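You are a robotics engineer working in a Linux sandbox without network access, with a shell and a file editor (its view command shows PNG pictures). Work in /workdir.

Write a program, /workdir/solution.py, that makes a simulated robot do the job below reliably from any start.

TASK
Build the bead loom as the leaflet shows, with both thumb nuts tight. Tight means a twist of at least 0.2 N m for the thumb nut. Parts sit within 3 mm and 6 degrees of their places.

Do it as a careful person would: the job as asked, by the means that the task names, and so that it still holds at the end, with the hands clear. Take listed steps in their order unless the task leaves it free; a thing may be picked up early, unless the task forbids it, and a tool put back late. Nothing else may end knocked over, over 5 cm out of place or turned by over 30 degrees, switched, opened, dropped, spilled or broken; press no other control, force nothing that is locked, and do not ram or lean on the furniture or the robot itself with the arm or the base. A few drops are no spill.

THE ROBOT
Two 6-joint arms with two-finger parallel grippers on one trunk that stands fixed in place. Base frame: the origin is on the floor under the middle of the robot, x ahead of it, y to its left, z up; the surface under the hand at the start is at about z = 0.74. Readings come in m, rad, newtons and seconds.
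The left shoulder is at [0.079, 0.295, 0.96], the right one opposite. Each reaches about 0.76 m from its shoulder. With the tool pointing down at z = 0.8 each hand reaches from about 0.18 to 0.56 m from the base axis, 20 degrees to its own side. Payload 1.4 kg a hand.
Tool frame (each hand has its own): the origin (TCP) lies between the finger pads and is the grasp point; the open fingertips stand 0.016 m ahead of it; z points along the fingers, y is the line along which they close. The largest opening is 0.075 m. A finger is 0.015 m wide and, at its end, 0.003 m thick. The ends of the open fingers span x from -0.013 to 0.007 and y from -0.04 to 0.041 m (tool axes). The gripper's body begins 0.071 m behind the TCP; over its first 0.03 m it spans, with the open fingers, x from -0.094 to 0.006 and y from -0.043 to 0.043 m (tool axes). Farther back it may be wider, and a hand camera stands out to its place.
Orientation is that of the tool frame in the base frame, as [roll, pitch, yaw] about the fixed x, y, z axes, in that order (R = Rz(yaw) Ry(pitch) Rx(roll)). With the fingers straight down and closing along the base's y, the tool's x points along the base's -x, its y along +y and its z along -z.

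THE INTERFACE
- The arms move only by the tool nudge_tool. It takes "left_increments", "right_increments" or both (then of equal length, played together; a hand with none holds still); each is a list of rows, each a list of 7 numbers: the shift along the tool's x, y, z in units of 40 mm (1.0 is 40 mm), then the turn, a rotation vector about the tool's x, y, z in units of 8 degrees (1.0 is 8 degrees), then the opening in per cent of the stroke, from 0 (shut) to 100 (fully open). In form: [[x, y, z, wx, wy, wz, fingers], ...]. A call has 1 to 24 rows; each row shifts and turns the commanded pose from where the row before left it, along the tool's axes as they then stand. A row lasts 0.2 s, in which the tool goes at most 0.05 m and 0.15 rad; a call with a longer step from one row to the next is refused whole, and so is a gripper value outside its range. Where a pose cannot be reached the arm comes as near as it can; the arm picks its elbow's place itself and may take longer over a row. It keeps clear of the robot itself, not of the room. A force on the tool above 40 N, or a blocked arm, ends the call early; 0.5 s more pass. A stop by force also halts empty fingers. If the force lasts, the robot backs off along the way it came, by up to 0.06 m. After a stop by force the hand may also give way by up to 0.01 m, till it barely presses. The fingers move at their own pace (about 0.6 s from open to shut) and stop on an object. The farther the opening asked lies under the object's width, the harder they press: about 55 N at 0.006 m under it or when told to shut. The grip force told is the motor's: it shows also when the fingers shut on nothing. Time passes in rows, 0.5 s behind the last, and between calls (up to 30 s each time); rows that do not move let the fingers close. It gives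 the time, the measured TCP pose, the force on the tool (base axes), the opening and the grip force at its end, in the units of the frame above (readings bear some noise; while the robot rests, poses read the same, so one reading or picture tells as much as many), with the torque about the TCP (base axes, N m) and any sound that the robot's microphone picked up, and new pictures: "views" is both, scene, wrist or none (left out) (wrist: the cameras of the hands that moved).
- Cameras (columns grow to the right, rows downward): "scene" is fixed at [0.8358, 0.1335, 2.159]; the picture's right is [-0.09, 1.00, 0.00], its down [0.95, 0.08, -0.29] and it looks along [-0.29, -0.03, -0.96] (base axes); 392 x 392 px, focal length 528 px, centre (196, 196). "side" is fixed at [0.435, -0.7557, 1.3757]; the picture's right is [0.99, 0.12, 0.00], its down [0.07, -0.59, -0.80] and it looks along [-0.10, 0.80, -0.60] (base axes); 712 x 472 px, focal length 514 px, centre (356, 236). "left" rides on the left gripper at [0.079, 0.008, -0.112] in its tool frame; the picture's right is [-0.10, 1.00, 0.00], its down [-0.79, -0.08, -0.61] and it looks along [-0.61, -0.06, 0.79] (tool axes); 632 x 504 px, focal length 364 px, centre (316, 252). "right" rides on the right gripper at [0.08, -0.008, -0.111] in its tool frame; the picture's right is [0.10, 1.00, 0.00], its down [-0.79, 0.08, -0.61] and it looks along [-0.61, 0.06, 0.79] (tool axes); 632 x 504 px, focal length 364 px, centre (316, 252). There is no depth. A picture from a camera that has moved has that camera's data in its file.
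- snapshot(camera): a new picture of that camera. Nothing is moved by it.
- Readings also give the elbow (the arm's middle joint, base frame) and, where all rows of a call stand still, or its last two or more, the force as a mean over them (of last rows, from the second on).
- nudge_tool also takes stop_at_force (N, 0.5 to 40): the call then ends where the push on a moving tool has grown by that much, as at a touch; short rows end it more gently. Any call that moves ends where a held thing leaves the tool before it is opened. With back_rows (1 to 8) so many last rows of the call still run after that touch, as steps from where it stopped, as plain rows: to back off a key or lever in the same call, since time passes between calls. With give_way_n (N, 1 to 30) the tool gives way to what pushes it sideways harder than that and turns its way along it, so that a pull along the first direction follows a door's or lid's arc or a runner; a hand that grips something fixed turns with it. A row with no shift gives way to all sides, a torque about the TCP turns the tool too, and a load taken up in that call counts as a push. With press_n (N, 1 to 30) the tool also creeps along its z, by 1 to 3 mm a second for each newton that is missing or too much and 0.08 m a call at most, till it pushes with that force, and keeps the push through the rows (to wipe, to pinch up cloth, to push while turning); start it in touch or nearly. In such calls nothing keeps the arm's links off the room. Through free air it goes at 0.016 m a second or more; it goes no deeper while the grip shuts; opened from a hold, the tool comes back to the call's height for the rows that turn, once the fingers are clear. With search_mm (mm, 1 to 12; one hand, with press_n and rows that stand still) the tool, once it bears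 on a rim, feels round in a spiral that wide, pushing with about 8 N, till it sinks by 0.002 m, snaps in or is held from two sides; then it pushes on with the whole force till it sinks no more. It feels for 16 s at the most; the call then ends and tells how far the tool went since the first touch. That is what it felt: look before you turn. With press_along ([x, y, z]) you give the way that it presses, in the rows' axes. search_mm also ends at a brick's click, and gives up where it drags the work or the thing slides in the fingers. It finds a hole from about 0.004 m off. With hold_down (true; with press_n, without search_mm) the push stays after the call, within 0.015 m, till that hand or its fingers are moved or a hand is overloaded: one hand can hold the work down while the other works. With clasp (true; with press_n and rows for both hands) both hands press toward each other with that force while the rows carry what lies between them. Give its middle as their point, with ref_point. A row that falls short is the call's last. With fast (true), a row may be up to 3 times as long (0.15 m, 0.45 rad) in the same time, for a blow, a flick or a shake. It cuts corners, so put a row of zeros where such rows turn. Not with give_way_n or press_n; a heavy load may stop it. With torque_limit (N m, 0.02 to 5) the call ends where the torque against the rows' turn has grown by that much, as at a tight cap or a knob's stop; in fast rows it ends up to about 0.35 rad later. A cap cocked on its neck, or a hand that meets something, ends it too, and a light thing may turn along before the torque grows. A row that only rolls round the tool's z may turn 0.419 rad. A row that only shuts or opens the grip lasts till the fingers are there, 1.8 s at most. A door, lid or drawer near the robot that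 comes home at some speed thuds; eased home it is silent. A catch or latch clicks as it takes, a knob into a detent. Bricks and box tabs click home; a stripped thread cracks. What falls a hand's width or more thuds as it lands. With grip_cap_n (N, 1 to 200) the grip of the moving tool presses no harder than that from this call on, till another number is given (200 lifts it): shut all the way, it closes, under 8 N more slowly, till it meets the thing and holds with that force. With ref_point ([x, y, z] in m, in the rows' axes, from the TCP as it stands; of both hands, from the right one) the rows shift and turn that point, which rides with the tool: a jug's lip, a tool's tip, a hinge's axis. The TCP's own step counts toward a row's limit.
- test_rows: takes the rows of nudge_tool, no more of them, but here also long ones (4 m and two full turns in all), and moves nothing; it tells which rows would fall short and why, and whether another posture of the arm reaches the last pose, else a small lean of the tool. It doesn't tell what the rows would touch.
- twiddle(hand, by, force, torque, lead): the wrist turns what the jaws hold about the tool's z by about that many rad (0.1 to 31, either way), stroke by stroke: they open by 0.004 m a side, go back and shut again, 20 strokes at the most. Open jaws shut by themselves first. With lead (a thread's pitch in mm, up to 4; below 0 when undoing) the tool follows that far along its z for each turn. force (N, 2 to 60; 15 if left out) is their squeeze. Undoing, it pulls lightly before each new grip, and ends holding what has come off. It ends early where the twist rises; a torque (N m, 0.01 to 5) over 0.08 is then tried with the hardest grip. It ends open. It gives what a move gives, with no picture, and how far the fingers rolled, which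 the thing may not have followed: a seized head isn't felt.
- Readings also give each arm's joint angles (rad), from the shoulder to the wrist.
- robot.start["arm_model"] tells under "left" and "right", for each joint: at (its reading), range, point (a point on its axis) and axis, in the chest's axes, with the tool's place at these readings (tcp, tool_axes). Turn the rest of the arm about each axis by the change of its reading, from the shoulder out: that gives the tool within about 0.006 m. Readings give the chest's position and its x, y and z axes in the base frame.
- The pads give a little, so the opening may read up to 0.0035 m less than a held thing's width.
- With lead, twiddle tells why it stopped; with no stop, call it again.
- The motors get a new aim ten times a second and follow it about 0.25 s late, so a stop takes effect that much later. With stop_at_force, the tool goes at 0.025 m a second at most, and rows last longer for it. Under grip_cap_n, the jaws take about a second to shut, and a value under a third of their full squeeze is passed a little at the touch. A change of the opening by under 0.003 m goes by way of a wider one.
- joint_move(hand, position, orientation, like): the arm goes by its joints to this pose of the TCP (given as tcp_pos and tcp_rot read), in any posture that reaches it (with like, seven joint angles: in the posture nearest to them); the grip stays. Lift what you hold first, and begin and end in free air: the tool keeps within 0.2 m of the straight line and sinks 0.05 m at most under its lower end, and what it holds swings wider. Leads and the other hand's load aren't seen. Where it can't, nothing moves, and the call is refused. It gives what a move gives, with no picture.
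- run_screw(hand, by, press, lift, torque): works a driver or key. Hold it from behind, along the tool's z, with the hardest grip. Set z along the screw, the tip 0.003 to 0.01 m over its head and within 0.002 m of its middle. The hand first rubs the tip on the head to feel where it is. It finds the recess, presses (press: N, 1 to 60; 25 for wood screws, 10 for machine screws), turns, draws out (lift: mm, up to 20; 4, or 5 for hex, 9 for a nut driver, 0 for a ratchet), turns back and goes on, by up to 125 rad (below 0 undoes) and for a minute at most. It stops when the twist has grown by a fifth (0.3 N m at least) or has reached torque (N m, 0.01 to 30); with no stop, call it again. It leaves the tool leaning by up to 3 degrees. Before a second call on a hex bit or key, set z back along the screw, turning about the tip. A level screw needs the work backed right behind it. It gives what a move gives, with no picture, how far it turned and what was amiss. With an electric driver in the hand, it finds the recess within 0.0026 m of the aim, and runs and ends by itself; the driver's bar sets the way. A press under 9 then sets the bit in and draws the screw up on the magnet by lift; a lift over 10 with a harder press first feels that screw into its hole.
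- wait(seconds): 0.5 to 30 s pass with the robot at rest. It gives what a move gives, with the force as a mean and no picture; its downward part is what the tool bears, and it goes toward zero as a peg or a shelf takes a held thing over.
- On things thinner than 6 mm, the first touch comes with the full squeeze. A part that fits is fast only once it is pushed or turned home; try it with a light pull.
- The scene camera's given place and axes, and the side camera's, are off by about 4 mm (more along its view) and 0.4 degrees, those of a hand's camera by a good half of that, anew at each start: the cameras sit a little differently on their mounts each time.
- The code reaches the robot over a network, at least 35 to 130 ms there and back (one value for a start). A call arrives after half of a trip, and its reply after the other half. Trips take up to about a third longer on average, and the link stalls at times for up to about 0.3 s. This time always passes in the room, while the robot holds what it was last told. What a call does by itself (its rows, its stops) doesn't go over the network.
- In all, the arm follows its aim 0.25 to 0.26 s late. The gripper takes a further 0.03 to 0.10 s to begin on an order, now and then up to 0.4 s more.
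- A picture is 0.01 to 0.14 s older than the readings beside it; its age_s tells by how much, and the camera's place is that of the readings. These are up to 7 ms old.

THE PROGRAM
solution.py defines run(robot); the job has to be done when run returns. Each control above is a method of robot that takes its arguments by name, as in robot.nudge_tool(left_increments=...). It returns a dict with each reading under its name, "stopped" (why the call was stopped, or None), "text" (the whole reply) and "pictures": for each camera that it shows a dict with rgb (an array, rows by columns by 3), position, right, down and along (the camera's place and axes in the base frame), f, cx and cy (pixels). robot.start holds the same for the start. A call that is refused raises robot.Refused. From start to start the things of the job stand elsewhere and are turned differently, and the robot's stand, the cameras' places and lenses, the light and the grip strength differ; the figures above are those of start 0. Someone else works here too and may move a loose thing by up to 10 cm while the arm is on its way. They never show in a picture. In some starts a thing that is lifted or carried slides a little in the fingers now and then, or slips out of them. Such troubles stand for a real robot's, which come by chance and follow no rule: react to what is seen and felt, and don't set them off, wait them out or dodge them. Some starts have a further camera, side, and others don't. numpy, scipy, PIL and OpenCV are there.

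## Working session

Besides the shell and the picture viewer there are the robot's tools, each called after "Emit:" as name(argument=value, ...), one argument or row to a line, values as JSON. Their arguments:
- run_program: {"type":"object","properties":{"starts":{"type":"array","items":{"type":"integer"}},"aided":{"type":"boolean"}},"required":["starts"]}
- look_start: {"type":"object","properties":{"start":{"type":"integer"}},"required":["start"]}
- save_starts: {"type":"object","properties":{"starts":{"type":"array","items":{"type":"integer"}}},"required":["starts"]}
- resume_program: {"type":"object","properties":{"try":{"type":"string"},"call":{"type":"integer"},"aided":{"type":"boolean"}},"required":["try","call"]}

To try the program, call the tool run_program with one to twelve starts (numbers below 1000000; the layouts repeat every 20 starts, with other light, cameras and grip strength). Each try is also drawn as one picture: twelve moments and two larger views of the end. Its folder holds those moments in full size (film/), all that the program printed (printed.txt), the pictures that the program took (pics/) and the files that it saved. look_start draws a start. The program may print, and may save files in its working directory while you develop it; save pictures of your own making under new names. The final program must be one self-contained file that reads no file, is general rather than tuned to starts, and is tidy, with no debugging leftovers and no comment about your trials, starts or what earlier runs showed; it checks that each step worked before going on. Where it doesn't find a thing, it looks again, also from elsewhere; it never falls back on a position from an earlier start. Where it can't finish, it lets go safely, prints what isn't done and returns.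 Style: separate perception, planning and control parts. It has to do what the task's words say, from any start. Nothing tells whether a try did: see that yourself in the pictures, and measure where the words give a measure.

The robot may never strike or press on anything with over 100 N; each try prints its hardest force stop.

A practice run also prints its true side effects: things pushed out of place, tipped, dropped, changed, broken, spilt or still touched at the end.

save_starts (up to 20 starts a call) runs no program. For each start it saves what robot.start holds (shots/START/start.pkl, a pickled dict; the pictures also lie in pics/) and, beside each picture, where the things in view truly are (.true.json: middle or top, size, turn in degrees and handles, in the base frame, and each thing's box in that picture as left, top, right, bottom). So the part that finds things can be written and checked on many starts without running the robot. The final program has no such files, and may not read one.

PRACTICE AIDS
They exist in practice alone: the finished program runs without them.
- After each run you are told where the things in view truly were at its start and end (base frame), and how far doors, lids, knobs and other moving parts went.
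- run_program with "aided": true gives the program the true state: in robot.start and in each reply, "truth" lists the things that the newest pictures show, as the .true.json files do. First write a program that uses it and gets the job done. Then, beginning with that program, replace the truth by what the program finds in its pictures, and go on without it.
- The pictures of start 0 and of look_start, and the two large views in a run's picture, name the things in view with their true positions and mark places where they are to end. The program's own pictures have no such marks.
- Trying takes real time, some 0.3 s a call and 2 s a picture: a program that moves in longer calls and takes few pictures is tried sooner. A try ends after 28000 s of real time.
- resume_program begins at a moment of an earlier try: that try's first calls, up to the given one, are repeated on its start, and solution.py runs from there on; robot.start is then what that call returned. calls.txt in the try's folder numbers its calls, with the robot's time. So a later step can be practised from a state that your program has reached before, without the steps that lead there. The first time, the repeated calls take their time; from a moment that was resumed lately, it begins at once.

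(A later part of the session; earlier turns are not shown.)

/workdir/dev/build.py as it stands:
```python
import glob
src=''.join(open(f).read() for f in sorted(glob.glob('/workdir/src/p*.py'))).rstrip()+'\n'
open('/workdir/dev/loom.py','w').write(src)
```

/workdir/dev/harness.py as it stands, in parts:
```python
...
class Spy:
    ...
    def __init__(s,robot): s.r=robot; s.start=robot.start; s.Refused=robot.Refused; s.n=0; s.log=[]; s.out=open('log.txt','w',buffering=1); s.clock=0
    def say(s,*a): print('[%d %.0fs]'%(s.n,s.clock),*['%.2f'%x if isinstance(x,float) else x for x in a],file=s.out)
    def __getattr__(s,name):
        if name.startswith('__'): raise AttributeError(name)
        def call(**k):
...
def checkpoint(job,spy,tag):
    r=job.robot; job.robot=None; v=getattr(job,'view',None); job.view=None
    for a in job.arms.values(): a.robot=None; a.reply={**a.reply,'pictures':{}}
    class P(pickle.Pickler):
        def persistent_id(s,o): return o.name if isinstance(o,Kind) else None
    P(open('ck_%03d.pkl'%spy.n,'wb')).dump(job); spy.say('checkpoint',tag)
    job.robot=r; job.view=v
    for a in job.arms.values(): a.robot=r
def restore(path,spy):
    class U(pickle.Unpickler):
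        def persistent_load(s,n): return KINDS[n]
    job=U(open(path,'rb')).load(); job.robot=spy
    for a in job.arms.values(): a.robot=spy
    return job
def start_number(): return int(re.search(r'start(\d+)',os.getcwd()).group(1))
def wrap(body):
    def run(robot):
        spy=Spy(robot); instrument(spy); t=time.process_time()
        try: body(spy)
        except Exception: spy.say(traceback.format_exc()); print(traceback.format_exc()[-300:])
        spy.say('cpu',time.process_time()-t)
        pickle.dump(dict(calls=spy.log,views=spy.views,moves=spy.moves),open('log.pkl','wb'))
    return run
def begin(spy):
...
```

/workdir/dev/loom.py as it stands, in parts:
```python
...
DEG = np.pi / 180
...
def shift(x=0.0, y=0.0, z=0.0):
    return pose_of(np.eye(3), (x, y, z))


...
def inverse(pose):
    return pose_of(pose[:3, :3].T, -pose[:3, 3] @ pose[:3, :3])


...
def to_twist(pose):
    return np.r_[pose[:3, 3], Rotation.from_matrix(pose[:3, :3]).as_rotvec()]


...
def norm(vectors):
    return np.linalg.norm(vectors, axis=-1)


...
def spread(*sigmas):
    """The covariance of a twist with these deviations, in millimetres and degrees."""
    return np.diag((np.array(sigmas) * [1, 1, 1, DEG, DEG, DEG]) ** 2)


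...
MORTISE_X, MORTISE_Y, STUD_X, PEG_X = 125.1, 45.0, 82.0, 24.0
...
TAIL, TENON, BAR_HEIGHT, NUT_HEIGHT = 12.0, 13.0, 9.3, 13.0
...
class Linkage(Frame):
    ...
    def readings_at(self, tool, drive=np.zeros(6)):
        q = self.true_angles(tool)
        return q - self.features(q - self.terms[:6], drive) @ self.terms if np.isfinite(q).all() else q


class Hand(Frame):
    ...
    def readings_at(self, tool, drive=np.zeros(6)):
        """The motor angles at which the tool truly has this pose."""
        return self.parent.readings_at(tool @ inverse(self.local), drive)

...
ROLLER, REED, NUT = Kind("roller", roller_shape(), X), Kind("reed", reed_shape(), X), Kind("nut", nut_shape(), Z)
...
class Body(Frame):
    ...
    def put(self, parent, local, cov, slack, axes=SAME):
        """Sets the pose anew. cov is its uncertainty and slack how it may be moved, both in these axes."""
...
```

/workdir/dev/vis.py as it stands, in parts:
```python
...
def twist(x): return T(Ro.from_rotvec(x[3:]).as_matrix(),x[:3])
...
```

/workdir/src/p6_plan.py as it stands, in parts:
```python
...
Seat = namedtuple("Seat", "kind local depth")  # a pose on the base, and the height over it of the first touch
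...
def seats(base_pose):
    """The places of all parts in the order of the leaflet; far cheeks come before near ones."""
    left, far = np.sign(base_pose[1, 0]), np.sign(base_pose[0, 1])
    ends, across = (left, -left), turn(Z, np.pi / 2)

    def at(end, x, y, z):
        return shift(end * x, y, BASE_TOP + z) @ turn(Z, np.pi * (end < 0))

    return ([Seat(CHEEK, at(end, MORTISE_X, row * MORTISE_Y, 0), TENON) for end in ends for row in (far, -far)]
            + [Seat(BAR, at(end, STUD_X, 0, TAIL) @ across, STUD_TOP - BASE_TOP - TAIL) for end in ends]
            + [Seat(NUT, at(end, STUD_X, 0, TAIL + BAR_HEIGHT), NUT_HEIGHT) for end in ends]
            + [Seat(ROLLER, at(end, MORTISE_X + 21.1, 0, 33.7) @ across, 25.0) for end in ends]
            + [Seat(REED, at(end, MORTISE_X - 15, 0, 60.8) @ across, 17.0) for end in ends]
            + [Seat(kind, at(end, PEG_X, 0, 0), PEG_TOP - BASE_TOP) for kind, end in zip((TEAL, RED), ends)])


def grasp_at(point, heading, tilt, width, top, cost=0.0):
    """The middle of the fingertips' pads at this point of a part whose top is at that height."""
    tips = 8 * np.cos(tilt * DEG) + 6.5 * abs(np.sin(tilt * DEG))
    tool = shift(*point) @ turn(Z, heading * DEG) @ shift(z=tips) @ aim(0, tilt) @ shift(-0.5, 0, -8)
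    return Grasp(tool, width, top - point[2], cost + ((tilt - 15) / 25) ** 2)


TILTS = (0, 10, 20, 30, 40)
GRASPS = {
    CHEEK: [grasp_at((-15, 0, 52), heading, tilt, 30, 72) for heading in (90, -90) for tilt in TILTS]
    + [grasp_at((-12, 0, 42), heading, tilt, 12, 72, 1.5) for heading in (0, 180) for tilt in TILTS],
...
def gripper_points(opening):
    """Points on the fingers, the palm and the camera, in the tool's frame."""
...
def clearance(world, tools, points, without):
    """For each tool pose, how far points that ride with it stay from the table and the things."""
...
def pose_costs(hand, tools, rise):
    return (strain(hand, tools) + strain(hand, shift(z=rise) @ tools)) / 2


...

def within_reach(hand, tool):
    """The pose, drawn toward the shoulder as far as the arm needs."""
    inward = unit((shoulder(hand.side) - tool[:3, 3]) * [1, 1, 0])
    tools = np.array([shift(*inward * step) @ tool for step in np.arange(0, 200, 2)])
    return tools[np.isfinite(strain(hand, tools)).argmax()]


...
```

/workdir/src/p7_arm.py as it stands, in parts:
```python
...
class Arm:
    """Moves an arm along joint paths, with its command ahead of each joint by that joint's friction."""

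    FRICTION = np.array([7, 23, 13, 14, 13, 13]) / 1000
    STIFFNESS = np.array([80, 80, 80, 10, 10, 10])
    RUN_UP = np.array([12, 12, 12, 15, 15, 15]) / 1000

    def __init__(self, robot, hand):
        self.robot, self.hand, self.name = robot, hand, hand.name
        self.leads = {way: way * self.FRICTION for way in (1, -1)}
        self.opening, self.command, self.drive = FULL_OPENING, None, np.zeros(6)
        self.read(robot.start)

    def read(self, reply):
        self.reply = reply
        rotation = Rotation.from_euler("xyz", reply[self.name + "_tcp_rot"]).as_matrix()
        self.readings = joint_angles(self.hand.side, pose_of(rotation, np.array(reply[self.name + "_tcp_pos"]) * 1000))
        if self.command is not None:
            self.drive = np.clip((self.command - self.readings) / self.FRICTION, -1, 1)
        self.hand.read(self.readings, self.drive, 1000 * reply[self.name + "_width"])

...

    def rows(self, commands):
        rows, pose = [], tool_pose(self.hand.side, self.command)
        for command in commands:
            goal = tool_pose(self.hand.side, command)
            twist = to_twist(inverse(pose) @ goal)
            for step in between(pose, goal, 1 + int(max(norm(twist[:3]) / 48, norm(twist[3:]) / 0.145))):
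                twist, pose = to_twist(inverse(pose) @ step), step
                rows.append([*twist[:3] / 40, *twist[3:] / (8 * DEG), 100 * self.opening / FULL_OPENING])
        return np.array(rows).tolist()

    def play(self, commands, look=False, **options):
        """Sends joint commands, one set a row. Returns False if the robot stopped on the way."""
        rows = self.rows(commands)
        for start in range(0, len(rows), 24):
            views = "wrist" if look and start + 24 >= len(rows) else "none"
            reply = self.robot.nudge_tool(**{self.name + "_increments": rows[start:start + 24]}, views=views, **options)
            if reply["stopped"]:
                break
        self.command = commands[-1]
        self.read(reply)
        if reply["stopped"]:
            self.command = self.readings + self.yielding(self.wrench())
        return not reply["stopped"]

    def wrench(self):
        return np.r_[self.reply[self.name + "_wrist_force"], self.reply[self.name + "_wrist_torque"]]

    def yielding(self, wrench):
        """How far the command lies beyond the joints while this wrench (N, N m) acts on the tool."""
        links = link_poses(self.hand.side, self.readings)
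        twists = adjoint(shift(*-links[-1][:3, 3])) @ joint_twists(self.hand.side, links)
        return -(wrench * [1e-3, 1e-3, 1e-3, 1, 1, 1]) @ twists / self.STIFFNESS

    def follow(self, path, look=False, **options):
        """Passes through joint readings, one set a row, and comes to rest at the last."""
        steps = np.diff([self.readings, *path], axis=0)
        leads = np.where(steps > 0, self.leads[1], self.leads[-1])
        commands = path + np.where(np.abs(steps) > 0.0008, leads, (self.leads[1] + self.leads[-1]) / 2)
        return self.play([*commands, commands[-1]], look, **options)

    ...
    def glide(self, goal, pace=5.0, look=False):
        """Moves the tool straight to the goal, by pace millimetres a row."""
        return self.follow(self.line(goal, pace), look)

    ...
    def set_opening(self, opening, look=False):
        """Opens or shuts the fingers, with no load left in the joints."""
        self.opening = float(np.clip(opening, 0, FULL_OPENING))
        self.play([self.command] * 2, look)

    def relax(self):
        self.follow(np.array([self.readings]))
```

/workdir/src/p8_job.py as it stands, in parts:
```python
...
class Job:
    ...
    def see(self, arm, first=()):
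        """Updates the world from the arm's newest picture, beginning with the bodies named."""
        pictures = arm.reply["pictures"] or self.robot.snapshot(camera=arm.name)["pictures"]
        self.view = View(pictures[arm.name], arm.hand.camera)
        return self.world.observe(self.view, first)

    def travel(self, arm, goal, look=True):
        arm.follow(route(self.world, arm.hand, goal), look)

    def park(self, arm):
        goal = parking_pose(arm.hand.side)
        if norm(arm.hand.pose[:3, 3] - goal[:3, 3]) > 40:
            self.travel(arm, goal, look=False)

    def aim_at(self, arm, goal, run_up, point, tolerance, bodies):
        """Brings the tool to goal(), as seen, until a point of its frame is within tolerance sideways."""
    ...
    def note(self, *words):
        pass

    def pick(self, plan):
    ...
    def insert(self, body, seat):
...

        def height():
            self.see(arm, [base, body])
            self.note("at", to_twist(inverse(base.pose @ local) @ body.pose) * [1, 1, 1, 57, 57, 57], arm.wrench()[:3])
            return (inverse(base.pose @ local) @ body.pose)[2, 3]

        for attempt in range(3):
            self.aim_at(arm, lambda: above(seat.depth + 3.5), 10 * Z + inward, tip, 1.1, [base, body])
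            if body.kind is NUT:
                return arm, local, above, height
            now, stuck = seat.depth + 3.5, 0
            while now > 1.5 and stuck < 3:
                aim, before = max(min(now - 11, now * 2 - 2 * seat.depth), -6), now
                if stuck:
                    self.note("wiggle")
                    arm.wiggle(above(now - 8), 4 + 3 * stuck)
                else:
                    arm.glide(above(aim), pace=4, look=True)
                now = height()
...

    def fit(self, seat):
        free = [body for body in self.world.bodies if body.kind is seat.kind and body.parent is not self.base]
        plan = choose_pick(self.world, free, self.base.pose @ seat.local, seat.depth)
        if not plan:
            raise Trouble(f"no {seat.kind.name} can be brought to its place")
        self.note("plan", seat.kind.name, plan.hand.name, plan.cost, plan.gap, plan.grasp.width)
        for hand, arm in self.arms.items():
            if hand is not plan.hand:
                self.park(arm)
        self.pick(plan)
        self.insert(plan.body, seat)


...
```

```bash
cd /workdir; python - <<'E'
s=open('src/p6_plan.py').read()
s=s.replace('''def within_reach(''','''def nut_tool(axis, heading, tilt):
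    """The tool's pose on a nut that is anywhere on the thread over this seat."""
    return axis @ grasp_at((0, 0, 6), heading, tilt, 26, NUT_HEIGHT).tool


def choose_strokes(world, nut, axis):
    """The hand, the tilt and the run of headings for the widest clockwise stroke on a nut, or None."""
    headings, strokes = np.arange(300, 59, -5), []
    for tilt in (0, 10, 15, 20, 25):
        tools = np.array([nut_tool(axis, heading, tilt) for heading in headings])
        free = clearance(world, tools, gripper_points(NUT_OPENING), [nut]) > 2.5
        for hand in world.hands.values():
            costs = pose_costs(hand, tools, 15)
            for usable, run in itertools.groupby(range(len(tools)), (free & (costs < 4)).__getitem__):
                run = list(run)
                if usable and len(run) > 9:
                    strokes.append((min(len(run), 30) - 4 * costs[run].mean(), hand, tilt, headings[run[:37]]))
    return max(strokes, key=lambda stroke: stroke[0])[1:] if strokes else None


def within_reach(''')
s=s.replace('''TILTS = (0, 10, 20, 30, 40)
''','''TILTS = (0, 10, 20, 30, 40)
NUT_OPENING, THREAD = 36.0, 6.5
''')
s=s.replace("Seat(NUT, at(end, STUD_X, 0, TAIL + BAR_HEIGHT), NUT_HEIGHT)","Seat(NUT, at(end, STUD_X, 0, TAIL + BAR_HEIGHT + THREAD), NUT_HEIGHT - THREAD)")
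s=s.replace('''    """The middle of the fingertips' pads at this point of a part whose top is at that height."""''','''    """The fingertips reach down to this point of a part whose top is at that height."""''')
open('src/p6_plan.py','w').write(s)

s=open('src/p7_arm.py').read()
s=s.replace('''    def rows(self, commands):
        rows, pose''','''    def rows(self, commands, stride):
        rows, pose''').replace("1 + int(max(norm(twist[:3]) / 48, norm(twist[3:]) / 0.145))","1 + int(max(norm(twist[:3]) / 48, norm(twist[3:]) / 0.145) / stride)")
s=s.replace("rows = self.rows(commands)","rows = self.rows(commands, 3 if options.get(\"fast\") else 1)")
s=s.replace('''    def follow(self, path, look=False, **options):
        """Passes through joint readings, one set a row, and comes to rest at the last."""
''','''    def follow(self, path, look=False, opening=None, **options):
        """Sets the fingers, passes through joint readings, one set a row, and comes to rest at the last."""
        pause = [] if opening is None else [self.command]
        self.opening = self.opening if opening is None else opening
''').replace("self.play([*commands, commands[-1]], look","self.play([*pause, *commands, commands[-1]], look")
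open('src/p7_arm.py','w').write(s)

s=open('src/p8_job.py').read()
s=s.replace('''            if body.kind is NUT:
                return arm, local, above, height
''','')
s=s.replace('''    def fit(self, seat):''','''    def tighten(self, nut, seat):
        base, local = self.base, shift(z=-THREAD) @ seat.local
        hand, tilt, headings = choose_strokes(self.world, nut, base.pose @ local)
        arm = self.use(hand)
        self.note("strokes", hand.name, tilt, headings[0], headings[-1])

        def at(heading):
            return nut_tool(base.pose @ local, heading, tilt)

        def arc(first, last):
            return np.array([hand.readings_at(at(h)) for h in np.linspace(first, last, 2 + abs(last - first) // 15)[1:]])

        arm.opening, first, last = NUT_OPENING, headings[0], headings[-1]
        middle = headings[len(headings) // 2]
        self.travel(arm, shift(z=35) @ at(middle))
        self.see(arm, [base])
        self.aim_at(arm, lambda: shift(z=18) @ at(middle), 10 * Z, 8 * Z, 1.5, [base])
        arm.glide(at(middle))
        arm.follow(arc(middle, first), look=True)
        for stroke in range(int(2500 / (first - last)) + 1):
            self.see(arm, [base, nut])
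            self.note("stroke", (hand.pose - at(first))[:3, 3], (inverse(base.pose @ local) @ nut.pose)[:3, 3], arm.reply.get("truth"))
            arm.follow(arc(first, last), opening=0, fast=True, grip_cap_n=8)
            self.note("   end", (hand.pose - at(last))[:3, 3], arm.wrench() * [1, 1, 1, 100, 100, 100])
            nut.put(base, shift(z=max(0, THREAD - (stroke + 1) * (first - last) / 360)) @ local, spread(0.3, 0.3, 1.5, 0.5, 0.5, 0), spread(0, 0, 3, 0, 0, 0))
            arm.follow(arc(last, first), look=True, opening=NUT_OPENING, fast=True)
        return arm, at, first

    def use(self, hand):
        for other, arm in self.arms.items():
            if other is not hand:
                self.park(arm)
        return self.arms[hand]

    def fit(self, seat):''')
s=s.replace('''        for hand, arm in self.arms.items():
            if hand is not plan.hand:
                self.park(arm)
        self.pick(plan)
        self.insert(plan.body, seat)
''','''        self.use(plan.hand)
        self.pick(plan)
        self.insert(plan.body, seat)
        return plan.body
''')
open('src/p8_job.py','w').write(s)
s=open('dev/harness.py').read()
s=s.replace("    def say(s,*a): print('[%d %.0fs]'%(s.n,s.clock),*['%.2f'%x if isinstance(x,float) else x for x in a],file=s.out)",
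"""    def say(s,*a):
        f=lambda x:'%.2f'%x if isinstance(x,float) else [(t['name'][-4:],t['centre'],t['yaw']) for t in x if 'base' in t['name'] or 'nut' in t['name'] and t['centre'][2]>.77] if isinstance(x,list) and x and isinstance(x[0],dict) else x
        print('[%d %.0fs]'%(s.n,s.clock),*map(f,a),file=s.out)""")
open('dev/harness.py','w').write(s)
E
python dev/build.py
cat > solution.py <<'E'
import sys; sys.path.insert(0,'/workdir/dev')
from harness import *
def body(spy):
    s=start_number(); spy.n={10:135,18:109}[s]
    job=restore(f'/workdir/runs/011_start{s}/ck_{spy.n:03d}.pkl',spy)
    seat=seats(job.base.pose)[6]
    nut=job.fit(seat); checkpoint(job,spy,'nut on')
    arm,at,first=job.tighten(nut,seat); checkpoint(job,spy,'snug')
    job.see(arm,[job.base])
    arm.follow(np.array([arm.readings]),opening=0,grip_cap_n=200)
    for k in range(1,16):
        arm.follow(np.array([arm.hand.readings_at(at(first-2*k))]),look=True)
        spy.say('step',2*k,arm.wrench()*[1,1,1,100,100,100],(arm.command-arm.readings)*1000,arm.reply['truth'],arm.reply[arm.name+'_gripper_force'])
run=wrap(body)
E
```

```text
(no output)
```

Emit:
resume_program(
  try="011_start10",
  call=135,
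  aided=true,
)

```text
start 10: the program ran to its end; ended at 512 s after 69 calls; force stops 0; side effects: loom nut1 is still touched; picture: runs/014_start10/film.png
truly, at the start (base frame, m): loom base middle [0.48, 0.03, 0.766], turned -90.0 degrees; loom cheek middle [0.332, 0.312, 0.785], turned 2.0 degrees; loom cheek middle [0.334, 0.264, 0.785], turned 2.0 degrees; warp roller middle [0.561, 0.296, 0.76], turned -96.0 degrees; spring reed middle [0.556, 0.248, 0.76], turned -96.0 degrees; clamp bar middle [0.558, 0.402, 0.745], turned 71.0 degrees; teal thread spool middle [0.589, -0.35, 0.758], turned 103.0 degrees; loom cheek middle [0.405, -0.211, 0.785], turned 2.0 degrees; loom cheek middle [0.407, -0.259, 0.785], turned 2.0 degrees; warp roller middle [0.566, -0.216, 0.76], turned -89.0 degrees; spring reed middle [0.567, -0.265, 0.76], turned -89.0 degrees; clamp bar middle [0.302, -0.372, 0.745], turned -25.0 degrees; red thread spool middle [0.464, 0.361, 0.758], turned 81.0 degrees; thumb nut middle [0.587, 0.05, 0.747], turned -110.0 degrees; thumb nut middle [0.327, 0.2, 0.747], turned -123.0 degrees; cheek stand middle [0.415, -0.235, 0.748], turned 2.0 degrees
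truly, at the end (base frame, m): loom base middle [0.479, 0.033, 0.766], turned -90.0 degrees; loom cheek middle [0.433, 0.149, 0.787], turned 90.0 degrees; loom cheek middle [0.523, 0.15, 0.787], turned 90.0 degrees; warp roller middle [0.561, 0.296, 0.76], turned -96.0 degrees; spring reed middle [0.556, 0.248, 0.76], turned -96.0 degrees; clamp bar middle [0.479, 0.116, 0.775], turned 91.0 degrees; teal thread spool middle [0.589, -0.35, 0.758], turned 103.0 degrees; loom cheek middle [0.524, -0.082, 0.787], turned -90.0 degrees; loom cheek middle [0.435, -0.083, 0.787], turned -90.0 degrees; warp roller middle [0.566, -0.216, 0.76], turned -89.0 degrees; spring reed middle [0.567, -0.265, 0.76], turned -89.0 degrees; clamp bar middle [0.48, -0.049, 0.775], turned -89.0 degrees; red thread spool middle [0.464, 0.361, 0.758], turned 81.0 degrees; thumb nut middle [0.587, 0.05, 0.747], turned -110.0 degrees; thumb nut middle [0.478, 0.115, 0.787], turned -145.0 degrees; roller rest middle [0.558, 0.273, 0.751], turned -96.0 degrees
```

```bash
cd /workdir; grep -v " see \|checkp" runs/014_start10/log.txt | cut -c1-200 | sed 's/0\.766//; s/  */ /g'
```

```text
[135 0s] plan nut left 0.16 8 26
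[139 330s] aim [ 0.7 -0.6 -0.6] 0.45
[140 332s] at grasp [ 1. 1.5 0.7 -0. 0. -0. ]
[143 336s] in hand [ 1.8 -0.6 -0. -0. -0. -0. ]
[145 344s] aim [ 1.7 -0.1 3.2] 0.68
[146 346s] aim [-0.3 0.6 -0.9] 0.42
[147 348s] at [ 0.9 -0.1 0.2 0.4 -0.5 0. ] [ 0.3 1.6 -0.7]
[150 351s] strokes left 20 300 140
[152 358s] aim [2.3 1.8 2.9] 0.54
[153 360s] aim [ 0.9 -0.7 -0. ] 0.19
[155 365s] stroke [-1. 1.8 0.7] [ 0.1 -0.1 7.1] [('base', [0.48, 0.03, ], -90.0), (' nut', [0.48, 0.112, 0.793], -122.0)]
[156 369s] end [-1.3 0.1 0.3] [-4.6 1.2 0.2 -1. 7. 7. ]
[157 373s] stroke [0.4 2.1 0.6] [0. 0.1 6.9] [('base', [0.48, 0.03, ], -90.0), (' nut', [0.48, 0.112, 0.792], 83.0)]
[158 378s] end [-1.9 -0.6 0.6] [-4.6 0.7 0.3 -1. 9. 5. ]
[159 381s] stroke [-1.4 0.9 0.2] [ 0. -0. 6.5] [('base', [0.48, 0.031, ], -90.0), (' nut', [0.479, 0.113, 0.792], -72.0)]
[160 386s] end [-1.1 1.1 0.4] [-3.6 2.3 0.4 5. 7. 6. ]
[161 389s] stroke [-1.2 0.6 -0.7] [-0. -0. 6.] [('base', [0.48, 0.031, ], -90.0), (' nut', [0.479, 0.113, 0.792], 131.0)]
[162 394s] end [-0.9 1.7 -0.4] [-3.4 1. 0. 3. 2. 5. ]
[163 397s] stroke [-2.4 1.5 -0.2] [ 0.1 -0.2 5.3] [('base', [0.479, 0.031, ], -90.0), (' nut', [0.479, 0.113, 0.791], -24.0)]
[164 402s] end [-1.1 2.1 -0.2] [-4.7 1.9 -0.3 2. 6. 4. ]
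[165 405s] stroke [-1.5 0.4 -0.7] [0.1 0. 5.3] [('base', [0.479, 0.032, ], -90.0), (' nut', [0.479, 0.114, 0.791], 178.0)]
[166 410s] end [-1.6 1.7 0.3] [-3.7 2.4 -0.3 1. 5. 4. ]
[167 413s] stroke [ 0.1 0.3 -1. ] [0.2 0. 4.8] [('base', [0.479, 0.032, ], -90.0), (' nut', [0.479, 0.114, 0.79], 23.0)]
[168 418s] end [-2.1 1. -1.1] [-4.5 1. 0.5 4. 6. 7. ]
[169 421s] stroke [-0.6 0.9 -0.6] [0.1 0. 4.4] [('base', [0.479, 0.032, ], -90.0), (' nut', [0.479, 0.114, 0.79], -136.0)]
[170 426s] end [-1.5 1.8 -0.8] [-4. 2.4 -0.2 5. 7. 5. ]
[171 430s] stroke [-1.5 0.4 -1.1] [ 0.1 -0. 3.9] [('base', [0.479, 0.032, ], -90.0), (' nut', [0.478, 0.114, 0.789], 68.0)]
[172 434s] end [-0.8 2. -0.8] [-3.5 2.3 -0.6 12. 7. 5. ]
[173 437s] stroke [ 0.2 0.7 -1.2] [0. 0. 3.5] [('base', [0.479, 0.032, ], -90.0), (' nut', [0.478, 0.114, 0.789], -88.0)]
[174 442s] end [-2. 1.1 -1.4] [-3.3 2.5 0.2 6. 7. 5. ]
[175 445s] stroke [-0.4 0.7 -1. ] [ 0.1 -0.1 2.9] [('base', [0.479, 0.032, ], -90.0), (' nut', [0.478, 0.114, 0.788], 115.0)]
[176 450s] end [-1.5 1.8 -1.2] [-3.7 0.8 -0.4 1. 5. 6. ]
[177 454s] stroke [ 0.1 -0.3 -0.8] [ 0.2 -0.1 2.4] [('base', [0.479, 0.033, ], -90.0), (' nut', [0.478, 0.115, 0.788], -42.0)]
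[178 458s] end [-2. 1.3 -1. ] [-4.1 2.4 0.2 3. 3. 3. ]
[179 461s] stroke [ 0.7 1. -0.2] [ 0.2 -0.1 2.1] [('base', [0.479, 0.033, ], -90.0), (' nut', [0.478, 0.115, 0.788], 161.0)]
[180 466s] end [-2.3 1.4 -0.4] [-3.7 1.4 -0.2 4. 5. 4. ]
[181 470s] stroke [ 0.7 -0.9 0.3] [ 0.2 -0. 1.7] [('base', [0.479, 0.033, ], -89.0), (' nut', [0.478, 0.115, 0.787], 3.0)]
[182 474s] end [-3.7 -1. -0.3] [-5.8 1.2 -0.5 -6. -3. 14. ]
[183 478s] stroke [ 0.3 -0.1 -0. ] [ 0.2 -0. 1.3] [('base', [0.479, 0.033, ], -89.0), (' nut', [0.478, 0.115, 0.787], -134.0)]
[184 482s] !! nudge_tool stopped in row 13 (left hand): the held thing left the tool; the commanded pose is now the measured one | left joints allow a turn about the tool's z of: [0.175, -4.014] stopp
[184 482s] end [-5.5 -5.1 1.5] [ 1.1 -1. 1.5 1. -1. 0. ]
[185 486s] stroke [ 17.5 -10.8 9.6] [-0.1 0.1 1.5] [('base', [0.479, 0.033, ], -90.0), (' nut', [0.479, 0.115, 0.787], -145.0)]
[186 491s] end [10.8 -8.8 5.9] [-4.4 0.7 0.1 -2. -1. 3. ]
[190 498s] step 2 [2.1 0.1 2.8 2. 1. 1. ] [ -6.9 23.3 19.4 58.9 -17.5 -45.5] [('base', [0.479, 0.033, ], -90.0), (' nut', [0.478, 0.115, 0.787], -145.0)] 41.40
[191 499s] step 4 [ 4.2 -1.8 -0.8 2. 1. 3. ] [ -4.6 -20.1 22.3 56.7 -13.9 -40.5] [('base', [0.479, 0.033, ], -90.0), (' nut', [0.478, 0.115, 0.787], -145.0)] 41.00
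[192 500s] step 6 [ 3.9 -2.1 0.2 4. 2. 4. ] [ -6. 0.7 21.2 58.3 -17.8 -42.3] [('base', [0.479, 0.033, ], -90.0), (' nut', [0.478, 0.115, 0.787], -145.0)] 40.60
[193 501s] step 8 [ 3.6 -2.4 -0.7 -2. -2. 4. ] [ -5.6 -12.7 9.7 68. -14.5 -41.6] [('base', [0.479, 0.033, ], -90.0), (' nut', [0.478, 0.115, 0.787], -145.0)] 41.00
[194 502s] step 10 [-1. -0.3 0.4 6. -1. 4. ] [ -6.8 25.8 2.4 59.7 -16.9 -42.7] [('base', [0.479, 0.033, ], -90.0), (' nut', [0.478, 0.115, 0.787], -145.0)] 40.60
[195 503s] step 12 [ 2.4 -1.2 1.5 2. 7. 5. ] [ -7.2 21.5 21.5 56.3 -11.6 -36.3] [('base', [0.479, 0.033, ], -90.0), (' nut', [0.478, 0.115, 0.787], -145.0)] 41.20
[196 504s] step 14 [ 3.9 -2.4 -0.3 4. 0. 2. ] [ -6.7 -24.3 29.6 46.5 -13.4 -42.2] [('base', [0.479, 0.033, ], -90.0), (' nut', [0.478, 0.115, 0.787], -145.0)] 41.20
[197 505s] step 16 [ 4.8 -2.5 -0.8 5. -1. 4. ] [ -7.4 -22.8 27.2 49. -14.3 -40.8] [('base', [0.479, 0.033, ], -90.0), (' nut', [0.478, 0.115, 0.787], -145.0)] 40.50
[198 506s] step 18 [ 3.9 -2.8 -0.6 0. -1. 3. ] [ -8. -20. 21.2 56.1 -13.9 -36. ] [('base', [0.479, 0.033, ], -90.0), (' nut', [0.478, 0.115, 0.787], -145.0)] 41.10
[199 507s] step 20 [ 2.6 -1.7 0.5 0. 1. 4. ] [ -9.9 -1.1 25.5 52. -14.4 -36.3] [('base', [0.479, 0.033, ], -90.0), (' nut', [0.478, 0.115, 0.787], -145.0)] 40.70
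[200 508s] step 22 [ 4.2 -2.2 -0.5 2. 2. 3. ] [ -8.4 -23.6 28.6 48. -12.9 -38.6] [('base', [0.479, 0.033, ], -90.0), (' nut', [0.478, 0.115, 0.787], -145.0)] 40.80
[201 509s] step 24 [ 2.9 -2.8 0.1 8. 1. 5. ] [ -8.8 -20.3 21.6 56.1 -11.9 -35.7] [('base', [0.479, 0.033, ], -90.0), (' nut', [0.478, 0.115, 0.787], -145.0)] 40.60
[202 510s] step 26 [ 2.8 -2. 2. 3. 1. 3. ] [ -9.4 -1.8 24.2 55. -12.5 -39.3] [('base', [0.479, 0.033, ], -90.0), (' nut', [0.478, 0.115, 0.787], -145.0)] 40.70
[203 511s] step 28 [ 5. -2.9 -0.8 3. 6. 4. ] [ -8.1 -19.5 18.3 61.3 -7.9 -34.2] [('base', [0.479, 0.033, ], -90.0), (' nut', [0.478, 0.115, 0.787], -145.0)] 41.10
[204 512s] step 30 [ 1.6 -2.1 0. 4. -5. 3. ] [ -7.9 23.5 15.5 65.6 -6.9 -38.5] [('base', [0.479, 0.033, ], -90.0), (' nut', [0.478, 0.115, 0.787], -145.0)] 41.00
[204 512s] cpu 8.76
```

```bash
cd /workdir; python - <<'E'
s=open('src/p7_arm.py').read()
a=s.index("    def yielding("); b=s.index("    def follow(")
s=s[:a]+s[b:]
s=s.replace("self.command = self.readings + self.yielding(self.wrench())","self.command = self.readings")
s=s.replace("    STIFFNESS = np.array([80, 80, 80, 10, 10, 10])\n","")
open('src/p7_arm.py','w').write(s)
s=open('src/p8_job.py').read()
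a=s.index("        for stroke in range(int(2500"); b=s.index("    def use(")
s=s[:a]+'''        for stroke in range(int(2500 / (first - last)) + 1):
            self.see(arm, [base, nut])
            self.note("stroke", (hand.pose - at(first))[:3, 3], (inverse(base.pose @ local) @ nut.pose)[:3, 3], arm.reply.get("truth"))
            ok = arm.follow(arc(first, last), opening=0, fast=True, grip_cap_n=8)
            self.note("   end", (hand.pose - at(last))[:3, 3], arm.wrench() * [1, 1, 1, 100, 100, 100])
            nut.put(base, shift(z=max(0, THREAD - (stroke + 1) * (first - last) / 360)) @ local, spread(0.3, 0.3, 1.5, 0.5, 0.5, 0), spread(0, 0, 3, 0, 0, 0))
            arm.follow(arc(last, first), look=True, opening=NUT_OPENING, fast=True)
            if not ok:
                break
        self.see(arm, [base, nut])
        arm.follow(arc(first, middle + 20), look=True)
        self.see(arm, [base, nut])
        arm.follow(np.array([arm.readings]), opening=0, grip_cap_n=200)
        before = base.pose
        for k in range(1, 20):
            arm.follow(np.array([hand.readings_at(at(middle + 20 - 2.5 * k))]), look=True)
            self.see(arm, [base])
            spun = to_twist(inverse(before) @ base.pose)[5] / DEG
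            self.note("step", 2.5 * k, arm.wrench() * [1, 1, 1, 100, 100, 100], (arm.command - arm.readings) * 1000, spun, arm.reply.get("truth"))
            if arm.wrench()[5] > 0.6 or spun < -3:
                break
        arm.relax()
        arm.set_opening(NUT_OPENING)
        arm.glide(shift(z=30) @ arm.hand.pose, pace=8, look=True)
        self.see(arm, [base])

'''+s[b:]
open('src/p8_job.py','w').write(s)
E
python dev/build.py
cat > solution.py <<'E'
import sys; sys.path.insert(0,'/workdir/dev')
from harness import *
def body(spy):
    job=begin(spy)
    for i,seat in enumerate(seats(job.base.pose)):
        b=job.fit(seat)
        if seat.kind is NUT: job.tighten(b,seat)
        checkpoint(job,spy,i)
    for a in job.arms.values(): job.park(a)
run=wrap(body)
E
```

```text
(no output)
```

Emit:
run_program(
  starts=[0,4,7,12,14,16],
  aided=true,
)

```text
start 0: the program ran to its end; ended at 4634 s after 2696 calls; force stops 0; side effects: loom cheek00 is still touched; loom roller0 is still touched; loom cheek01 is still touched; picture: runs/015_start0/film.png
truly, at the start (base frame, m): loom base middle [0.484, 0.113, 0.766], turned -87.0 degrees; loom cheek middle [0.34, 0.316, 0.785], turned -28.0 degrees; loom cheek middle [0.318, 0.274, 0.785], turned -28.0 degrees; warp roller middle [0.477, 0.393, 0.76], turned -68.0 degrees; spring reed middle [0.496, 0.348, 0.76], turned -67.0 degrees; clamp bar middle [0.398, 0.493, 0.745], turned -55.0 degrees; teal thread spool middle [0.328, -0.241, 0.758], turned -130.0 degrees; loom cheek middle [0.388, -0.114, 0.785], turned -26.0 degrees; loom cheek middle [0.367, -0.157, 0.785], turned -26.0 degrees; warp roller middle [0.54, -0.146, 0.76], turned -113.0 degrees; spring reed middle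 [0.521, -0.191, 0.76], turned -113.0 degrees; clamp bar middle [0.444, -0.33, 0.745], turned 99.0 degrees; red thread spool middle [0.515, 0.507, 0.758], turned 176.0 degrees; thumb nut middle [0.593, 0.283, 0.747], turned -158.0 degrees; thumb nut middle [0.351, 0.13, 0.747], turned -156.0 degrees; cheek stand middle [0.337, 0.291, 0.748], turned -28.0 degrees
truly, at the end (base frame, m): loom base middle [0.291, 0.02, 0.765], turned -124.0 degrees; loom cheek middle [0.191, -0.052, 0.785], turned -124.0 degrees; loom cheek middle [0.319, 0.141, 0.787], turned 55.0 degrees; warp roller middle [0.374, 0.139, 0.801], turned -124.0 degrees; spring reed middle [0.485, 0.363, 0.76], turned -68.0 degrees; clamp bar middle [0.338, 0.088, 0.775], turned -123.0 degrees; teal thread spool middle [0.328, -0.241, 0.758], turned -130.0 degrees; loom cheek middle [0.394, 0.09, 0.789], turned 56.0 degrees; loom cheek middle [0.262, -0.101, 0.786], turned -124.0 degrees; warp roller middle [0.54, -0.146, 0.76], turned -113.0 degrees; spring reed middle [0.521, -0.191, 0.76], turned -113.0 degrees; clamp bar middle [0.245, -0.048, 0.774], turned 57.0 degrees; red thread spool middle [0.515, 0.507, 0.758], turned 176.0 degrees; thumb nut middle [0.249, -0.088, 0.763], turned -112.0 degrees; thumb nut middle [0.337, 0.087, 0.787], turned 151.0 degrees; cheek stand middle [0.336, 0.291, 0.748], turned -28.0 degrees
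=job.fit(seat)
  File "/workdir/dev/loom.py", line 1196, in fit
    self.insert(plan.body, seat)
    ~~~~~~~~~~~^^^^^^^^^^^^^^^^^
  File "/workdir/dev/loom.py", line 1130, in insert
    raise Trouble(f"a {body.kind.name} does not go into its place")
loom.Trouble: a roller does not go into its place

start 4: the program ran to its end; ended at 931 s after 423 calls; force stops 0; side effects: none; picture: runs/015_start4/film.png
truly, at the start (base frame, m): loom base middle [0.471, 0.048, 0.766], turned -85.0 degrees; loom cheek middle [0.326, 0.337, 0.785], turned -3.0 degrees; loom cheek middle [0.324, 0.289, 0.785], turned -3.0 degrees; warp roller middle [0.541, 0.323, 0.76], turned -86.0 degrees; spring reed middle [0.544, 0.275, 0.76], turned -86.0 degrees; clamp bar middle [0.528, 0.401, 0.745], turned 75.0 degrees; teal thread spool middle [0.416, -0.388, 0.758], turned -78.0 degrees; loom cheek middle [0.388, -0.171, 0.785], turned -3.0 degrees; loom cheek middle [0.385, -0.219, 0.785], turned -3.0 degrees; warp roller middle [0.595, -0.204, 0.76], turned -92.0 degrees; spring reed middle [0.593, -0.253, 0.76], turned -92.0 degrees; clamp bar middle [0.46, -0.295, 0.745], turned 99.0 degrees; red thread spool middle [0.306, 0.152, 0.758], turned 0.0 degrees; thumb nut middle [0.583, 0.0, 0.747], turned 54.0 degrees; thumb nut middle [0.346, -0.298, 0.747], turned -3.0 degrees; cheek stand middle [0.334, 0.313, 0.748], turned -3.0 degrees
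truly, at the end (base frame, m): loom base middle [0.467, 0.046, 0.766], turned -88.0 degrees; loom cheek middle [0.417, 0.16, 0.787], turned 92.0 degrees; loom cheek middle [0.507, 0.164, 0.787], turned 92.0 degrees; warp roller middle [0.462, 0.192, 0.792], turned -88.0 degrees; spring reed middle [0.544, 0.274, 0.76], turned -86.0 degrees; clamp bar middle [0.464, 0.129, 0.775], turned 94.0 degrees; teal thread spool middle [0.416, -0.388, 0.758], turned -78.0 degrees; loom cheek middle [0.517, -0.067, 0.787], turned -88.0 degrees; loom cheek middle [0.427, -0.072, 0.787], turned -88.0 degrees; warp roller middle [0.599, -0.201, 0.76], turned -91.0 degrees; spring reed middle [0.594, -0.251, 0.76], turned -91.0 degrees; clamp bar middle [0.471, -0.036, 0.775], turned 94.0 degrees; red thread spool middle [0.306, 0.152, 0.758], turned 0.0 degrees; thumb nut middle [0.464, 0.128, 0.787], turned 2.0 degrees; thumb nut middle [0.471, -0.035, 0.793], turned -43.0 degrees; roller rest middle [0.595, -0.225, 0.751], turned -91.0 degrees
  b=job.fit(seat)
  File "/workdir/dev/loom.py", line 1195, in fit
    self.pick(plan)
    ~~~~~~~~~^^^^^^
  File "/workdir/dev/loom.py", line 1092, in pick
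    raise Trouble(f"the fingers closed to {arm.hand.width:.0f} mm on a {body.kind.name}")
loom.Trouble: the fingers closed to 0 mm on a roller

start 7: the program ran to its end; ended at 307 s after 121 calls; force stops 0; side effects: loom bar1 is still touched; picture: runs/015_start7/film.png
truly, at the start (base frame, m): loom base middle [0.499, -0.001, 0.766], turned -90.0 degrees; loom cheek middle [0.389, 0.276, 0.785], turned -22.0 degrees; loom cheek middle [0.371, 0.231, 0.785], turned -22.0 degrees; warp roller middle [0.55, 0.306, 0.76], turned -75.0 degrees; spring reed middle [0.563, 0.26, 0.76], turned -75.0 degrees; clamp bar middle [0.338, 0.395, 0.745], turned -135.0 degrees; teal thread spool middle [0.347, -0.479, 0.758], turned -157.0 degrees; loom cheek middle [0.404, -0.245, 0.785], turned -16.0 degrees; loom cheek middle [0.391, -0.291, 0.785], turned -16.0 degrees; warp roller middle [0.557, -0.284, 0.76], turned -77.0 degrees; spring reed middle [0.568, -0.332, 0.76], turned -77.0 degrees; clamp bar middle [0.336, -0.384, 0.745], turned -93.0 degrees; red thread spool middle [0.655, 0.386, 0.758], turned 113.0 degrees; thumb nut middle [0.294, 0.132, 0.747], turned 55.0 degrees; thumb nut middle [0.371, 0.044, 0.747], turned 125.0 degrees; cheek stand middle [0.406, -0.27, 0.748], turned -16.0 degrees
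truly, at the end (base frame, m): loom base middle [0.499, -0.001, 0.766], turned -90.0 degrees; loom cheek middle [0.453, 0.115, 0.787], turned 90.0 degrees; loom cheek middle [0.543, 0.115, 0.787], turned 90.0 degrees; warp roller middle [0.55, 0.306, 0.76], turned -75.0 degrees; spring reed middle [0.563, 0.26, 0.76], turned -75.0 degrees; clamp bar middle [0.498, 0.081, 0.775], turned -89.0 degrees; teal thread spool middle [0.347, -0.479, 0.758], turned -157.0 degrees; loom cheek middle [0.544, -0.117, 0.787], turned -90.0 degrees; loom cheek middle [0.454, -0.117, 0.787], turned -90.0 degrees; warp roller middle [0.557, -0.284, 0.76], turned -77.0 degrees; spring reed middle [0.568, -0.332, 0.76], turned -77.0 degrees; clamp bar middle [0.5, -0.083, 0.783], turned -90.0 degrees; red thread spool middle [0.655, 0.386, 0.758], turned 113.0 degrees; thumb nut middle [0.294, 0.132, 0.747], turned 55.0 degrees; thumb nut middle [0.371, 0.044, 0.747], turned 125.0 degrees; cheek stand middle [0.405, -0.27, 0.748], turned -16.0 degrees
  b=job.fit(seat)
  File "/workdir/dev/loom.py", line 1196, in fit
    self.insert(plan.body, seat)
    ~~~~~~~~~~~^^^^^^^^^^^^^^^^^
  File "/workdir/dev/loom.py", line 1130, in insert
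    raise Trouble(f"a {body.kind.name} does not go into its place")
loom.Trouble: a bar does not go into its place

start 12: the program ran to its end; ended at 349 s after 141 calls; force stops 0; side effects: none; picture: runs/015_start12/film.png
truly, at the start (base frame, m): loom base middle [0.474, 0.084, 0.766], turned -88.0 degrees; loom cheek middle [0.304, 0.389, 0.785], turned -24.0 degrees; loom cheek middle [0.285, 0.345, 0.785], turned -24.0 degrees; warp roller middle [0.533, 0.358, 0.76], turned -95.0 degrees; spring reed middle [0.528, 0.31, 0.76], turned -95.0 degrees; clamp bar middle [0.431, 0.486, 0.745], turned 52.0 degrees; teal thread spool middle [0.278, -0.4, 0.758], turned -35.0 degrees; loom cheek middle [0.323, -0.179, 0.785], turned 8.0 degrees; loom cheek middle [0.329, -0.226, 0.785], turned 8.0 degrees; warp roller middle [0.46, -0.152, 0.76], turned -87.0 degrees; spring reed middle [0.462, -0.2, 0.76], turned -87.0 degrees; clamp bar middle [0.598, -0.244, 0.745], turned -18.0 degrees; red thread spool middle [0.288, 0.076, 0.758], turned 83.0 degrees; thumb nut middle [0.259, 0.27, 0.747], turned 147.0 degrees; thumb nut middle [0.459, -0.285, 0.747], turned -84.0 degrees; cheek stand middle [0.303, 0.364, 0.748], turned -24.0 degrees
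truly, at the end (base frame, m): loom base middle [0.474, 0.084, 0.766], turned -88.0 degrees; loom cheek middle [0.522, -0.031, 0.787], turned -88.0 degrees; loom cheek middle [0.433, -0.033, 0.787], turned -88.0 degrees; warp roller middle [0.533, 0.358, 0.76], turned -95.0 degrees; spring reed middle [0.528, 0.31, 0.76], turned -95.0 degrees; clamp bar middle [0.473, 0.166, 0.775], turned 91.0 degrees; teal thread spool middle [0.278, -0.4, 0.758], turned -35.0 degrees; loom cheek middle [0.516, 0.201, 0.787], turned 92.0 degrees; loom cheek middle [0.426, 0.199, 0.787], turned 92.0 degrees; warp roller middle [0.46, -0.152, 0.76], turned -87.0 degrees; spring reed middle [0.462, -0.2, 0.76], turned -87.0 degrees; clamp bar middle [0.476, 0.002, 0.775], turned -88.0 degrees; red thread spool middle [0.288, 0.076, 0.758], turned 83.0 degrees; thumb nut middle [0.259, 0.27, 0.747], turned 147.0 degrees; thumb nut middle [0.459, -0.285, 0.747], turned -84.0 degrees; cheek stand middle [0.302, 0.364, 0.748], turned -23.0 degrees

    b=job.fit(seat)
  File "/workdir/dev/loom.py", line 1195, in fit
    self.pick(plan)
    ~~~~~~~~~^^^^^^
  File "/workdir/dev/loom.py", line 1092, in pick
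    raise Trouble(f"the fingers closed to {arm.hand.width:.0f} mm on a {body.kind.name}")
loom.Trouble: the fingers closed to 0 mm on a nut

start 14: the program ran to its end; ended at 831 s after 311 calls; force stops 0; side effects: loom roller1 is still touched; picture: runs/015_start14/film.png
truly, at the start (base frame, m): loom base middle [0.511, -0.032, 0.766], turned -92.0 degrees; loom cheek middle [0.377, 0.276, 0.785], turned 12.0 degrees; loom cheek middle [0.387, 0.229, 0.785], turned 12.0 degrees; warp roller middle [0.558, 0.25, 0.76], turned -84.0 degrees; spring reed middle [0.564, 0.202, 0.76], turned -84.0 degrees; clamp bar middle [0.342, 0.428, 0.745], turned 118.0 degrees; teal thread spool middle [0.37, -0.448, 0.758], turned 136.0 degrees; loom cheek middle [0.352, -0.251, 0.785], turned -23.0 degrees; loom cheek middle [0.334, -0.295, 0.785], turned -23.0 degrees; warp roller middle [0.489, -0.295, 0.76], turned -80.0 degrees; spring reed middle [0.498, -0.343, 0.76], turned -80.0 degrees; clamp bar middle [0.315, -0.115, 0.745], turned 176.0 degrees; red thread spool middle [0.46, 0.351, 0.758], turned -14.0 degrees; thumb nut middle [0.269, 0.155, 0.747], turned 80.0 degrees; thumb nut middle [0.288, 0.095, 0.747], turned -90.0 degrees; cheek stand middle [0.351, -0.276, 0.748], turned -23.0 degrees
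truly, at the end (base frame, m): loom base middle [0.514, -0.035, 0.766], turned -91.0 degrees; loom cheek middle [0.471, 0.082, 0.787], turned 89.0 degrees; loom cheek middle [0.561, 0.081, 0.787], turned 89.0 degrees; warp roller middle [0.517, 0.112, 0.792], turned -91.0 degrees; spring reed middle [0.564, 0.201, 0.76], turned -84.0 degrees; clamp bar middle [0.516, 0.047, 0.775], turned 90.0 degrees; teal thread spool middle [0.37, -0.448, 0.758], turned 136.0 degrees; loom cheek middle [0.557, -0.151, 0.787], turned -91.0 degrees; loom cheek middle [0.467, -0.15, 0.787], turned -91.0 degrees; warp roller middle [0.493, -0.296, 0.76], turned -80.0 degrees; spring reed middle [0.498, -0.345, 0.76], turned -80.0 degrees; clamp bar middle [0.512, -0.117, 0.775], turned 87.0 degrees; red thread spool middle [0.46, 0.351, 0.758], turned -14.0 degrees; thumb nut middle [0.512, -0.116, 0.787], turned 179.0 degrees; thumb nut middle [0.29, 0.094, 0.747], turned -90.0 degrees; roller rest middle [0.494, -0.321, 0.751], turned -80.0 degrees
  b=job.fit(seat)
  File "/workdir/dev/loom.py", line 1195, in fit
    self.pick(plan)
    ~~~~~~~~~^^^^^^
  File "/workdir/dev/loom.py", line 1092, in pick
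    raise Trouble(f"the fingers closed to {arm.hand.width:.0f} mm on a {body.kind.name}")
loom.Trouble: the fingers closed to 0 mm on a roller

start 16: the program ran to its end; ended at 912 s after 345 calls; force stops 5, the hardest at 43 N; side effects: loom cheek01 is still touched; loom roller0 is still touched; picture: runs/015_start16/film.png
truly, at the start (base frame, m): loom base middle [0.512, 0.065, 0.766], turned -85.0 degrees; loom cheek middle [0.354, 0.323, 0.785], turned -22.0 degrees; loom cheek middle [0.336, 0.279, 0.785], turned -22.0 degrees; warp roller middle [0.483, 0.385, 0.76], turned -88.0 degrees; spring reed middle [0.484, 0.337, 0.76], turned -88.0 degrees; clamp bar middle [0.412, 0.544, 0.745], turned 77.0 degrees; teal thread spool middle [0.356, 0.067, 0.758], turned 130.0 degrees; loom cheek middle [0.333, -0.171, 0.785], turned -1.0 degrees; loom cheek middle [0.332, -0.219, 0.785], turned -1.0 degrees; warp roller middle [0.529, -0.182, 0.76], turned -65.0 degrees; spring reed middle [0.549, -0.226, 0.76], turned -65.0 degrees; clamp bar middle [0.362, -0.388, 0.745], turned 149.0 degrees; red thread spool middle [0.673, 0.361, 0.758], turned 115.0 degrees; thumb nut middle [0.345, 0.187, 0.747], turned -146.0 degrees; thumb nut middle [0.434, -0.257, 0.747], turned 101.0 degrees; cheek stand middle [0.353, 0.298, 0.748], turned -22.0 degrees
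truly, at the end (base frame, m): loom base middle [0.502, 0.065, 0.766], turned -86.0 degrees; loom cheek middle [0.464, -0.053, 0.787], turned -86.0 degrees; loom cheek middle [0.45, 0.178, 0.787], turned 93.0 degrees; warp roller middle [0.485, 0.202, 0.845], turned -83.0 degrees; spring reed middle [0.476, 0.331, 0.76], turned -80.0 degrees; clamp bar middle [0.497, 0.148, 0.775], turned 93.0 degrees; teal thread spool middle [0.356, 0.067, 0.758], turned 130.0 degrees; loom cheek middle [0.54, 0.184, 0.787], turned 93.0 degrees; loom cheek middle [0.554, -0.047, 0.787], turned -87.0 degrees; warp roller middle [0.529, -0.182, 0.76], turned -65.0 degrees; spring reed middle [0.549, -0.226, 0.76], turned -65.0 degrees; clamp bar middle [0.507, -0.017, 0.775], turned 94.0 degrees; red thread spool middle [0.673, 0.361, 0.758], turned 115.0 degrees; thumb nut middle [0.497, 0.147, 0.787], turned 148.0 degrees; thumb nut middle [0.507, -0.016, 0.787], turned 81.0 degrees; cheek stand middle [0.353, 0.298, 0.748], turned -22.0 degrees
=job.fit(seat)
  File "/workdir/dev/loom.py", line 1196, in fit
    self.insert(plan.body, seat)
    ~~~~~~~~~~~^^^^^^^^^^^^^^^^^
  File "/workdir/dev/loom.py", line 1130, in insert
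    raise Trouble(f"a {body.kind.name} does not go into its place")
loom.Trouble: a roller does not go into its place
```

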